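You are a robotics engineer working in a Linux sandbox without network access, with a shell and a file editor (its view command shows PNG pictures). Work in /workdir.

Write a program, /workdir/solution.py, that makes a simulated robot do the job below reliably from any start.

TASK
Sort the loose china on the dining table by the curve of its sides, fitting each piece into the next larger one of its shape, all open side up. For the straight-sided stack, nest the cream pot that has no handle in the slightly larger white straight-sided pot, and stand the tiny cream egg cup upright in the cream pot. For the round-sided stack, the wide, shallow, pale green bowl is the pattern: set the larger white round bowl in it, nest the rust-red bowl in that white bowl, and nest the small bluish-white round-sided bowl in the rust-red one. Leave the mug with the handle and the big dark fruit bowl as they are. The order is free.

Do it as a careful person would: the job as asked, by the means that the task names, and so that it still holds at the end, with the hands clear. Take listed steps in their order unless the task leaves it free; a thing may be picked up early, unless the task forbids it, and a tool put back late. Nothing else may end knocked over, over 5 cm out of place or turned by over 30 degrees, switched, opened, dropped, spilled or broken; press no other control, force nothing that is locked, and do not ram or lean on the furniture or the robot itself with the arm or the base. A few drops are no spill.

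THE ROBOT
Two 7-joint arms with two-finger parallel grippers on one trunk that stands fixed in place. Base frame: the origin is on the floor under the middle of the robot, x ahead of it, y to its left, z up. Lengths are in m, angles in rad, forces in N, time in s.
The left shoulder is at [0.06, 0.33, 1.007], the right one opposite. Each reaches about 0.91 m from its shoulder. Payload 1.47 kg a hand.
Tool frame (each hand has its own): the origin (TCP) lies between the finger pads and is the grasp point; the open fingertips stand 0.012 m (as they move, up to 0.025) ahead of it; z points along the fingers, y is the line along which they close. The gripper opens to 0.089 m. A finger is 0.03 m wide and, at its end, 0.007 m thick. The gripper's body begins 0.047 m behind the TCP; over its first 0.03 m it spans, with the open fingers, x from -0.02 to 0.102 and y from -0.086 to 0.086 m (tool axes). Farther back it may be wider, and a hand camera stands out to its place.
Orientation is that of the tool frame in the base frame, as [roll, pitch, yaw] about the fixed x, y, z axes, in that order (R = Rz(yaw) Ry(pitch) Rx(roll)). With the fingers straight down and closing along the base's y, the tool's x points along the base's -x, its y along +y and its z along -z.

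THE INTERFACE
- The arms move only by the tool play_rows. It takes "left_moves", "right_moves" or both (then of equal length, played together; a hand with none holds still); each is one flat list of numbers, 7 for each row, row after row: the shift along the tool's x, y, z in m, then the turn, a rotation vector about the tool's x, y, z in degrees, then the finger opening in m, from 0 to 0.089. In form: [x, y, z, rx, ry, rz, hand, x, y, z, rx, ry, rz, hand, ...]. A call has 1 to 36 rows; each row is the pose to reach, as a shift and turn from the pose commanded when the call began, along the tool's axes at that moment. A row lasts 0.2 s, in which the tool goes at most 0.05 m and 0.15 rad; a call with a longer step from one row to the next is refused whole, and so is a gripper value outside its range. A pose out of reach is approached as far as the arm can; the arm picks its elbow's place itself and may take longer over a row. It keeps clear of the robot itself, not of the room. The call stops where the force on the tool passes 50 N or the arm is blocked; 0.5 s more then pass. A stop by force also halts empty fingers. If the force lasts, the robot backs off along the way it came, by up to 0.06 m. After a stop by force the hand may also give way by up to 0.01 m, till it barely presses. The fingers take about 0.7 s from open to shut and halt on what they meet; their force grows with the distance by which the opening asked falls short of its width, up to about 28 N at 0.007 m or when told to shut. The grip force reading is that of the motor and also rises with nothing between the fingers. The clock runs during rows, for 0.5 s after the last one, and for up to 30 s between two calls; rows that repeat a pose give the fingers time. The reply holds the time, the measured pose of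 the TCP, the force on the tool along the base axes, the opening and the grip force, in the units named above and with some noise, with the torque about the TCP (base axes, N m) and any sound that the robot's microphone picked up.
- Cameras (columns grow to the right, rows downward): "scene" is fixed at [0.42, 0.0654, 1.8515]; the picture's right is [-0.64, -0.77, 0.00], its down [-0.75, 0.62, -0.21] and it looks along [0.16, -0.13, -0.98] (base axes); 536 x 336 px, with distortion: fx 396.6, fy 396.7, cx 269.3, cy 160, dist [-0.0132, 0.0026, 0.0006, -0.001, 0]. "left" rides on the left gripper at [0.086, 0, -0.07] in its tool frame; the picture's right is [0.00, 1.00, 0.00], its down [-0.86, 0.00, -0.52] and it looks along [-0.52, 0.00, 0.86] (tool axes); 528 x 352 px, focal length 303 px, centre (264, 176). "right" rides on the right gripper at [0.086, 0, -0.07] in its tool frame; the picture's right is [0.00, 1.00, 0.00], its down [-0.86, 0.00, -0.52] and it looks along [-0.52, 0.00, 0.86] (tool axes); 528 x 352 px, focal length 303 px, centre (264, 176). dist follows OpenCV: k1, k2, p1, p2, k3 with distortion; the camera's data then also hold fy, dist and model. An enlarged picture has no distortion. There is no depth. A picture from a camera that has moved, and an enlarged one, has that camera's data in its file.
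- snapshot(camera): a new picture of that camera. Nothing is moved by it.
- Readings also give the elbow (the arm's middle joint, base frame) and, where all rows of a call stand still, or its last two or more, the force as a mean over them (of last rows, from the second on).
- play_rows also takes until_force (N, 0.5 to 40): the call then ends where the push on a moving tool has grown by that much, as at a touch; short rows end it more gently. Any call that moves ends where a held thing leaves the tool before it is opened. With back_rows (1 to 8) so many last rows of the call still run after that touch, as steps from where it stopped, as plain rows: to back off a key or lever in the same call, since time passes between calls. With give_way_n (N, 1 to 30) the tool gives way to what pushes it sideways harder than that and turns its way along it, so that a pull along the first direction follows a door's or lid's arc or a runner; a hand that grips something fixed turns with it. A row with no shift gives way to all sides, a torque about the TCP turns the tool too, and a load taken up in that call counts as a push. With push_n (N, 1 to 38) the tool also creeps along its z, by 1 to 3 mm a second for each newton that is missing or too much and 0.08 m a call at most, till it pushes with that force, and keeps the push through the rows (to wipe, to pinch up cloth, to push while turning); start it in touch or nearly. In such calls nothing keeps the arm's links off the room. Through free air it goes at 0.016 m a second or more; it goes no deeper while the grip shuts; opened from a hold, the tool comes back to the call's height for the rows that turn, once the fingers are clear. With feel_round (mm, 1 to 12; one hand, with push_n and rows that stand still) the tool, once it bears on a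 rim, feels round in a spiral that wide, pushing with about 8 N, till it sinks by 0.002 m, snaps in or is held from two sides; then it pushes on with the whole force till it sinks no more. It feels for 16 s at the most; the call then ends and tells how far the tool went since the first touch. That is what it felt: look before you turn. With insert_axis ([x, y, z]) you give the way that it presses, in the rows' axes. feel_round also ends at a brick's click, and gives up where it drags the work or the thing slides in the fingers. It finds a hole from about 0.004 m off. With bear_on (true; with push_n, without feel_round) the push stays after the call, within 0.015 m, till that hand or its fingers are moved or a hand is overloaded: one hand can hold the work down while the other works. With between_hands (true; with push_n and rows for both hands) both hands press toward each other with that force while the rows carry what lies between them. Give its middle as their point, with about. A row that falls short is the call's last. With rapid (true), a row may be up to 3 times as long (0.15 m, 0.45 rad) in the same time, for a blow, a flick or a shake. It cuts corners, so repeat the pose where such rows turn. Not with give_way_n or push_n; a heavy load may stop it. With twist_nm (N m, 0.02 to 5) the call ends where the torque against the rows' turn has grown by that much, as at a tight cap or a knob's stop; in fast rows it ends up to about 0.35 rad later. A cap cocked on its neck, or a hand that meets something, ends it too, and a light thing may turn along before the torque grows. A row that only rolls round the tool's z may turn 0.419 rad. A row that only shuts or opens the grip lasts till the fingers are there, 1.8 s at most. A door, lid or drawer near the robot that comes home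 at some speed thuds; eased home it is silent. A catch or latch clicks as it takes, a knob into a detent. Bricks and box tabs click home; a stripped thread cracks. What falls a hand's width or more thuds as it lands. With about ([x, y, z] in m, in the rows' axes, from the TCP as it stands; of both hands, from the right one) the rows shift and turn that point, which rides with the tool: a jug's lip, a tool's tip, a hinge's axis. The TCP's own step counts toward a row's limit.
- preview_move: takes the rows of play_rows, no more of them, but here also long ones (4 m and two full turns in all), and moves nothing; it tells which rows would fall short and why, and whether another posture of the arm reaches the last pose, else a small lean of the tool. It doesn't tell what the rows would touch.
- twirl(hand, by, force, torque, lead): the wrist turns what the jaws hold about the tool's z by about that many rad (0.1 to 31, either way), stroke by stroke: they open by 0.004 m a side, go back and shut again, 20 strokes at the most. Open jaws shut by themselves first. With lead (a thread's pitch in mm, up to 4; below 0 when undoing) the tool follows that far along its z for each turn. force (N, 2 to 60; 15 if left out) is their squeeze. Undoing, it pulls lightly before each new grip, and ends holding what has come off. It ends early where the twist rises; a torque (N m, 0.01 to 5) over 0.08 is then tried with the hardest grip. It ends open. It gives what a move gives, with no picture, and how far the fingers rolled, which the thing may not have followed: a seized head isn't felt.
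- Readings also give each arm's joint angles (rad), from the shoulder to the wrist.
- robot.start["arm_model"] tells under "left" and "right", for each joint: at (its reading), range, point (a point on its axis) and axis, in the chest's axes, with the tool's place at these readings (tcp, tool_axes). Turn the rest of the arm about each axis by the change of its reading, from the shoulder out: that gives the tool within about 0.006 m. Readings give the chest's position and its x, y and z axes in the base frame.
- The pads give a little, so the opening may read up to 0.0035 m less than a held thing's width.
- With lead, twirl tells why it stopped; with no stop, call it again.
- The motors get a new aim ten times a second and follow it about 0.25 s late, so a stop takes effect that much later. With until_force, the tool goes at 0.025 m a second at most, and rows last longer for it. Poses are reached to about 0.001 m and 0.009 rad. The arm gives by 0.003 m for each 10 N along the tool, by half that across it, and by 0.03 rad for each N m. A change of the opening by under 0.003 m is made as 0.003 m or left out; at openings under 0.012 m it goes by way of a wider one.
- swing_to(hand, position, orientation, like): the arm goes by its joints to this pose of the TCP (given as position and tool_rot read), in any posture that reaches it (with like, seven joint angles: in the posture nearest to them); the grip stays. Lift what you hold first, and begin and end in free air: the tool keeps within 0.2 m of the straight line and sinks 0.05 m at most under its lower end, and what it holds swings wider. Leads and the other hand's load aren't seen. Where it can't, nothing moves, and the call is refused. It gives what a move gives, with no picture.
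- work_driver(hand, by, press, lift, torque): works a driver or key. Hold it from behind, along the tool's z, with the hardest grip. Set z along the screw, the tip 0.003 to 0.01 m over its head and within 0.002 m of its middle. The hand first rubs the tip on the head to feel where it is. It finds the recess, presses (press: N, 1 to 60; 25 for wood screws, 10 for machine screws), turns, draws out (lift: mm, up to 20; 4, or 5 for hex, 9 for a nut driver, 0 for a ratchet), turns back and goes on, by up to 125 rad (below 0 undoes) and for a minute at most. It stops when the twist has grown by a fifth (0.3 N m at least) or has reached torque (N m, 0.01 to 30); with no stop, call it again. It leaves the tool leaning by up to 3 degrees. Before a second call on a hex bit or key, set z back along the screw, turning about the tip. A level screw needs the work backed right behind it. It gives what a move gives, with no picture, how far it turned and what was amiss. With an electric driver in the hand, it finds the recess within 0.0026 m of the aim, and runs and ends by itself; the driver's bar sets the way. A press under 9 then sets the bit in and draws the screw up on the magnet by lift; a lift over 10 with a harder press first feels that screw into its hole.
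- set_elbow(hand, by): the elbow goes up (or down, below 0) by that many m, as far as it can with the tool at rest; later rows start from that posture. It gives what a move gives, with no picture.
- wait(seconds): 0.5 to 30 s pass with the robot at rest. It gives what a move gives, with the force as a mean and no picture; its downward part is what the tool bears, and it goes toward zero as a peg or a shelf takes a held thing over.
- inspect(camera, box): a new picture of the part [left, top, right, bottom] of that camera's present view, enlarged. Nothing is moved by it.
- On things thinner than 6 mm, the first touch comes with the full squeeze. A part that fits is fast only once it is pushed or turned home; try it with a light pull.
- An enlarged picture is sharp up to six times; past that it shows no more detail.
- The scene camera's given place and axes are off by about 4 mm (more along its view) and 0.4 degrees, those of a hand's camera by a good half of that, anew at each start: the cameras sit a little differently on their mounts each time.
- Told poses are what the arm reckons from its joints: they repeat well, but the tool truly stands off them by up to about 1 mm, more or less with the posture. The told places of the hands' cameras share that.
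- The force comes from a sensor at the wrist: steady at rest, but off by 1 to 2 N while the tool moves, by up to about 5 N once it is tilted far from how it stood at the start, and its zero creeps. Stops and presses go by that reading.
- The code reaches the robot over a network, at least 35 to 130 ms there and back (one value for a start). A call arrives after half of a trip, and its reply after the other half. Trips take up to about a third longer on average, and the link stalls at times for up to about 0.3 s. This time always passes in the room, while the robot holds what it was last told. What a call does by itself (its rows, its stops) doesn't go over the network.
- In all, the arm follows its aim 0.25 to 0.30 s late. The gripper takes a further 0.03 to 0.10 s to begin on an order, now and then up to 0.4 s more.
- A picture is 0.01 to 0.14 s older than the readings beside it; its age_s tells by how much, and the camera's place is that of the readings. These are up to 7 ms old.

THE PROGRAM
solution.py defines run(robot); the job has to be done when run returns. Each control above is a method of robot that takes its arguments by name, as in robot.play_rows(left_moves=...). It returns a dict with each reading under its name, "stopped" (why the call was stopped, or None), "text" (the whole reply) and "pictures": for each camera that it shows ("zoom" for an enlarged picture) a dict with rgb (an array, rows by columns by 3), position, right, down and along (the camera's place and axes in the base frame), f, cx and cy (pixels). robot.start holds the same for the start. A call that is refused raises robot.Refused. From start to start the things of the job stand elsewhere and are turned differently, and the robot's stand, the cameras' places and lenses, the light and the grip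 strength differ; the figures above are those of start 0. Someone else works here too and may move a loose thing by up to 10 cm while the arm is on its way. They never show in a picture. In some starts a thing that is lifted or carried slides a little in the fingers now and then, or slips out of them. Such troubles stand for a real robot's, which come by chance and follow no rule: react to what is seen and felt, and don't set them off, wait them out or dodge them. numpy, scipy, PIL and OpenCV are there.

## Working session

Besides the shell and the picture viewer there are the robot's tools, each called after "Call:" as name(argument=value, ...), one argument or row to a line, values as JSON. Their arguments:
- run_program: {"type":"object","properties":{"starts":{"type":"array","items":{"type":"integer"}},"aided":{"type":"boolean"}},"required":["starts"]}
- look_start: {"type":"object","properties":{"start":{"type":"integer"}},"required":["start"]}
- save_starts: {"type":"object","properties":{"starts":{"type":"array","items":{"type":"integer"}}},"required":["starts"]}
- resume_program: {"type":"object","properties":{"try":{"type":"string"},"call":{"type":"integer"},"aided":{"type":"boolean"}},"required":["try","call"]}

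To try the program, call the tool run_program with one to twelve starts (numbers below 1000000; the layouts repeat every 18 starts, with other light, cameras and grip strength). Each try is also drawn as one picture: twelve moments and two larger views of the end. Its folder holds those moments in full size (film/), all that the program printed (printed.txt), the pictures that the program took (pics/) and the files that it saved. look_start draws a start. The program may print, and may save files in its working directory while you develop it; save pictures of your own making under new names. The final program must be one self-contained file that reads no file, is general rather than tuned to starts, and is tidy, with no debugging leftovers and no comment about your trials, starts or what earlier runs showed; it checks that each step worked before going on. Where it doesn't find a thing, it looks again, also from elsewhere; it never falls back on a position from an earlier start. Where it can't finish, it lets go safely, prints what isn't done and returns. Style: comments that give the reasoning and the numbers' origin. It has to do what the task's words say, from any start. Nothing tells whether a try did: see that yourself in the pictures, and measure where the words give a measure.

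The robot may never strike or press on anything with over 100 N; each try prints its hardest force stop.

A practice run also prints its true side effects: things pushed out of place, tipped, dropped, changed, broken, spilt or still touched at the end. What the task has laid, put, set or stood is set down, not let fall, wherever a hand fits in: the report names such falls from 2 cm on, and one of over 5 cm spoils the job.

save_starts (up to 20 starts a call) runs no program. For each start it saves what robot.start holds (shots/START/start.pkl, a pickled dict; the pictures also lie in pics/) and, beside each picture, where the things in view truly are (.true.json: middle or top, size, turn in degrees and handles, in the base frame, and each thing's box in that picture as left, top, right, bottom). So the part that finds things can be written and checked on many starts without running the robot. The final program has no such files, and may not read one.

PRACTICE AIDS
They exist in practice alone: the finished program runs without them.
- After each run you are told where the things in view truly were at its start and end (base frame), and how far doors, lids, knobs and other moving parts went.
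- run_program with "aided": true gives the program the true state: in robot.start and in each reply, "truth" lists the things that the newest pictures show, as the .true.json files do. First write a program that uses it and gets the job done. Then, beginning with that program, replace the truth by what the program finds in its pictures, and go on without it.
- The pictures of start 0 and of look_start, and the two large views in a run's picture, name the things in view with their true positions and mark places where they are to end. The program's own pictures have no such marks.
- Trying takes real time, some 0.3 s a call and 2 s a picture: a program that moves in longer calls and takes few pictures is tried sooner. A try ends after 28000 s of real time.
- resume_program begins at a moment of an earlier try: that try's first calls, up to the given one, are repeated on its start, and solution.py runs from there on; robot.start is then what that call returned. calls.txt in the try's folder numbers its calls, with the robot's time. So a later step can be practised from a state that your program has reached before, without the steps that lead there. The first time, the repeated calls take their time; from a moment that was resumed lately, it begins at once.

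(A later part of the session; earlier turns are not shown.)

View /workdir/runs/046_start517/film.png

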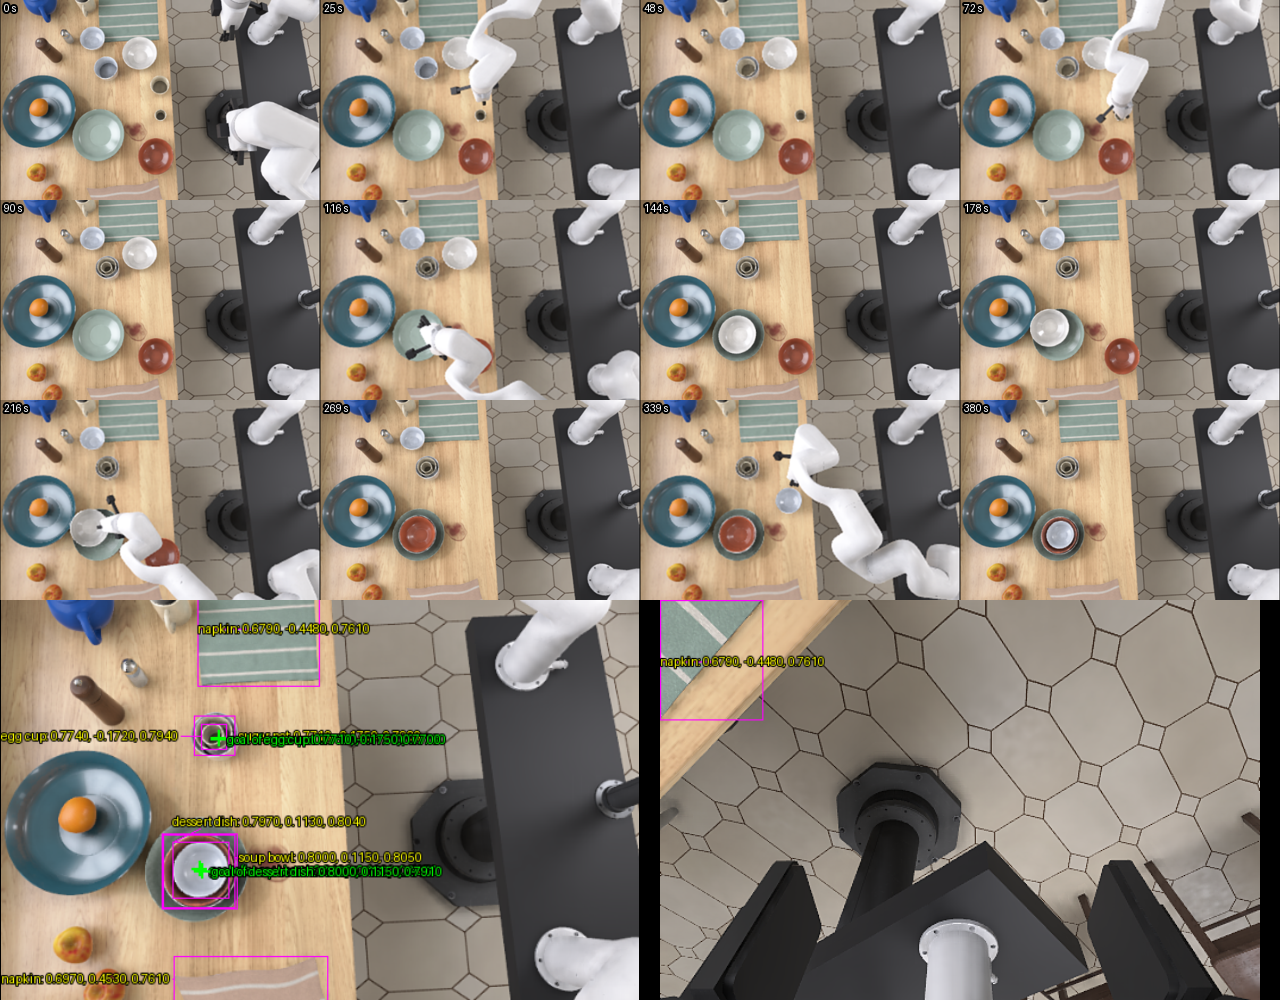

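```bash
cd /workdir; cmp solution.py /tmp/solution_045.py && cmp solution.py runs/046_start517/solution.py && echo same; grep -n -i -E 'left the tool|held' runs/046_start517/calls.txt | cut -c1-200 | head; sed -n '125,160p' runs/046_start517/calls.txt | cut -c1-110; ls runs/046_start517/pics | sed -n '55,90p' | tr '\n' ' '
```

```text
same
125 159.5 s play_rows
126 160.5 s play_rows
127 161.6 s play_rows
128 161.6 s snapshot
129 166.5 s play_rows
130 166.5 s snapshot
131 171.7 s play_rows
132 172.2 s play_rows
133 173.3 s play_rows
134 175.1 s play_rows
135 178.0 s swing_to
136 178.0 s snapshot
137 178.7 s inspect
138 178.9 s inspect
139 179.1 s inspect
140 179.3 s inspect
141 179.7 s preview_move
142 182.9 s play_rows
143 182.9 s snapshot
144 183.2 s preview_move
145 185.6 s play_rows
146 185.7 s snapshot
147 188.8 s swing_to
148 188.9 s snapshot
149 189.6 s inspect
150 189.8 s inspect
151 190.0 s inspect
152 190.2 s inspect
153 190.4 s inspect
154 190.6 s preview_move
155 195.0 s play_rows
156 195.1 s snapshot
157 195.3 s preview_move
158 198.7 s play_rows
159 198.8 s snapshot
160 203.4 s preview_move
063_right.json 063_right.png 069_right.json 069_right.png 072_right.json 072_right.png 080_scene.json 080_scene.png 081_zoom.json 081_zoom.png 082_zoom.json 082_zoom.png 083_zoom.json 083_zoom.png 084_zoom.json 084_zoom.png 085_zoom.json 085_zoom.png 090_right.json 090_right.png 092_scene.json 092_scene.png 093_zoom.json 093_zoom.png 094_zoom.json 094_zoom.png 095_zoom.json 095_zoom.png 096_zoom.json 096_zoom.png 097_zoom.json 097_zoom.png 101_right.json 101_right.png 106_left.json 106_left.png 
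```

```bash
cd /workdir/runs/046_start517; sed -n '112,131p' calls.txt | tr '\n' ';'; ls pics | grep -E '^1(1[0-9]|2[0-9]|3[0-6])_(left|scene).png'; python3 - <<'E'
import cv2,glob,numpy as np
fs=[f for f in sorted(glob.glob('pics/1[123]?_left.png')) if 118<=int(f[5:8])<=132][-6:]
ims=[]
for f in fs:
    i=cv2.resize(cv2.imread(f),(396,264)); cv2.putText(i,f[5:8],(5,20),0,0.7,(0,255,255),2); ims.append(i)
while len(ims)<6: ims.append(np.zeros_like(ims[0]))
cv2.imwrite('/tmp/slip517.png',np.vstack([np.hstack(ims[:3]),np.hstack(ims[3:])]))
E
```

```text
112 145.3 s inspect;113 145.6 s preview_move;114 149.0 s play_rows;115 149.0 s snapshot;116 149.2 s preview_move;117 151.6 s play_rows;118 151.7 s snapshot;119 152.8 s preview_move;120 155.2 s play_rows;121 155.3 s snapshot;122 156.4 s play_rows;123 156.5 s snapshot;124 157.5 s play_rows;125 159.5 s play_rows;126 160.5 s play_rows;127 161.6 s play_rows;128 161.6 s snapshot;129 166.5 s play_rows;130 166.5 s snapshot;131 171.7 s play_rows;111_left.png
117_left.png
121_left.png
128_scene.png
135_left.png
```

View /tmp/slip517.png

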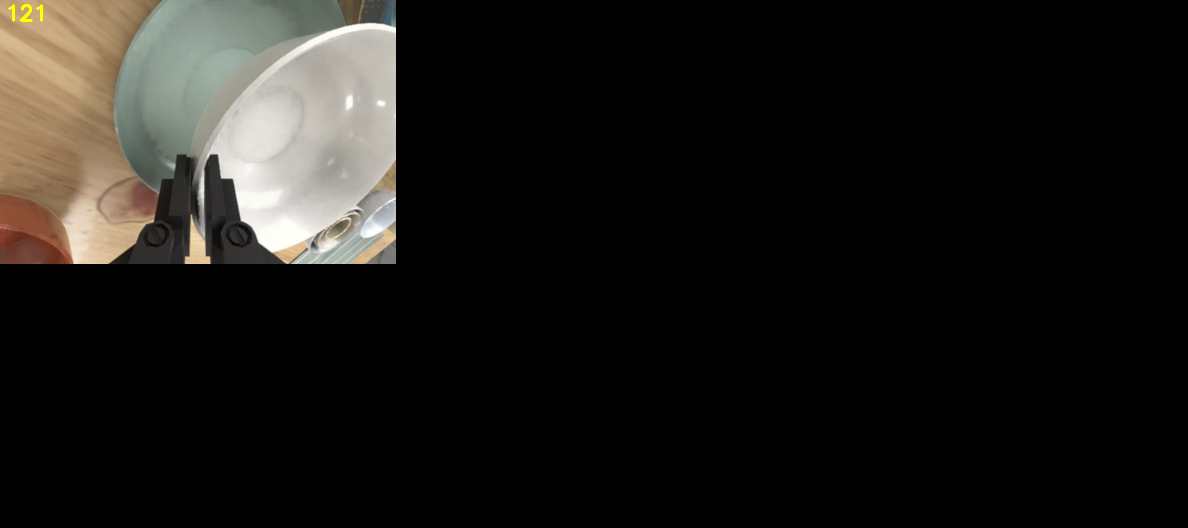

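```bash
cd /workdir/runs/046_start517; python3 - <<'E'
import cv2,glob,numpy as np
fs=[f for f in sorted(glob.glob('pics/*.png')) if 130<=int(f[5:8])<=165 and 'zoom' not in f][:9]; print(fs)
ims=[]
for f in fs:
    i=cv2.resize(cv2.imread(f),(396,264)); cv2.putText(i,f[5:-4],(5,20),0,0.7,(0,255,255),2); ims.append(i)
while len(ims)<9: ims.append(np.zeros_like(ims[0]))
cv2.imwrite('/tmp/slip517.png',np.vstack([np.hstack(ims[i:i+3]) for i in(0,3,6)]))
E
```

```text
['pics/135_left.png', 'pics/138_left.png', 'pics/142_left.png', 'pics/144_left.png', 'pics/150_left.png', 'pics/152_left.png', 'pics/159_scene.png']
```

View /tmp/slip517.png

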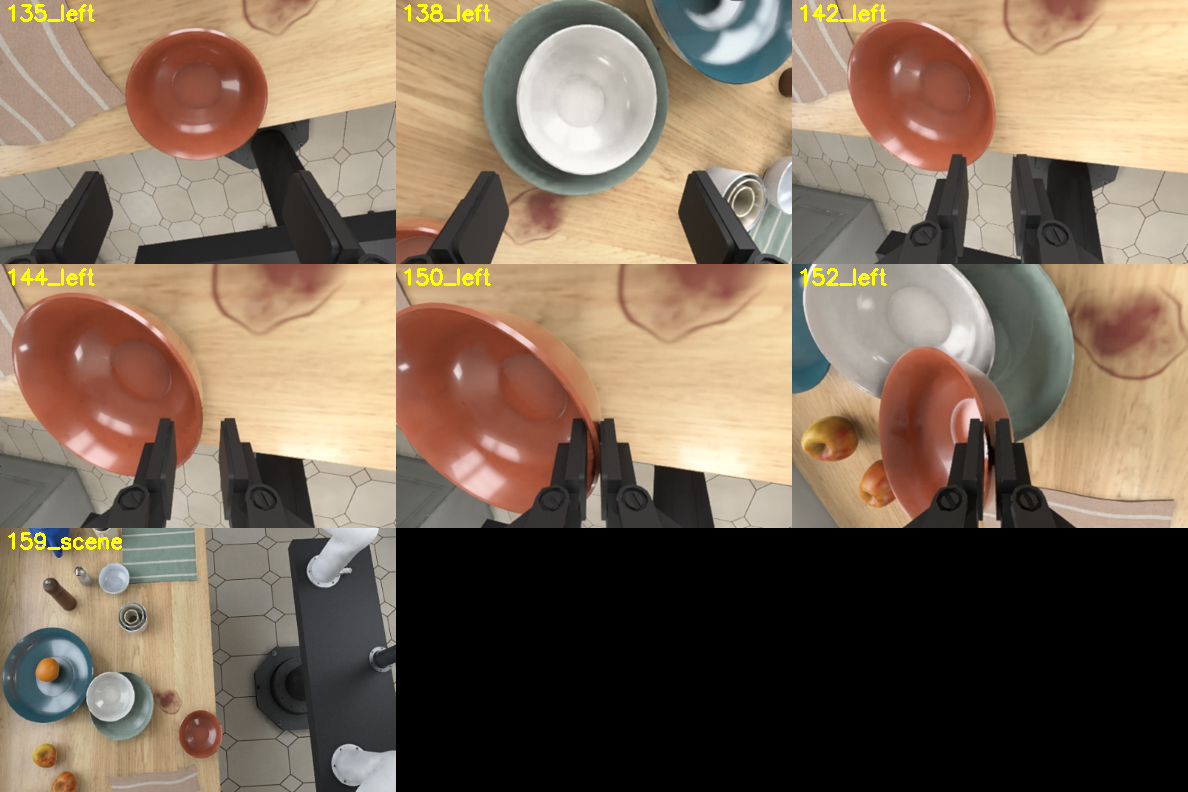

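```bash
cd /workdir && cmp solution.py /tmp/solution_045.py && echo "same as tested build" && python3 -m py_compile solution.py && echo compiles && wc -l solution.py && grep -nE "open\(|imwrite|imread|np\.load|np\.save|pickle|truth|json" solution.py; grep -nE "^(import|from) " solution.py; sed -n 1,40p solution.py
```

```text
same as tested build
compiles
1585 solution.py
9:from collections import Counter
10:from copy import copy
11:from dataclasses import dataclass
12:from itertools import product
14:import cv2
15:import numpy as np
16:from scipy.spatial.transform import Rotation
"""Nests the loose china on the table into a straight-sided and a round-sided stack.

Every piece is known by the circle of its rim. The fixed camera finds the pieces; a hand's
camera measures each one again just before it is gripped, while it is held and after it is
let go. A piece is pinched by its wall, carried low and lowered by feel. Whatever does not go
as expected ends that attempt safely, and the next one is planned from a new look at the table.
A pot that has slipped and toppled is set upright before it is taken again.
"""
from collections import Counter
from copy import copy
from dataclasses import dataclass
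from itertools import product

import cv2
import numpy as np
from scipy.spatial.transform import Rotation

UP = np.array([0.0, 0.0, 1.0])
TABLE = 0.76    # the dining table's height


class Trouble(Exception):
    """An attempt did not go as planned; the message says how."""


# ---------------------------------------------------------------------------- the china

@dataclass(frozen=True)
class Kind:
    """A piece of china. Sizes are measured off its outline from above and from the side."""
    name: str
    radius: float   # of the rim's outer edge
    height: float
    floor: float    # height of the inner floor, on which the next smaller piece stands
    base: float     # radius of that floor
    lean: float     # of the upper wall from the vertical, degrees
    depth: float    # how far down the wall the fingers pinch it
    aside: float    # how far off its host's middle it is set, to make room for the outer finger
```

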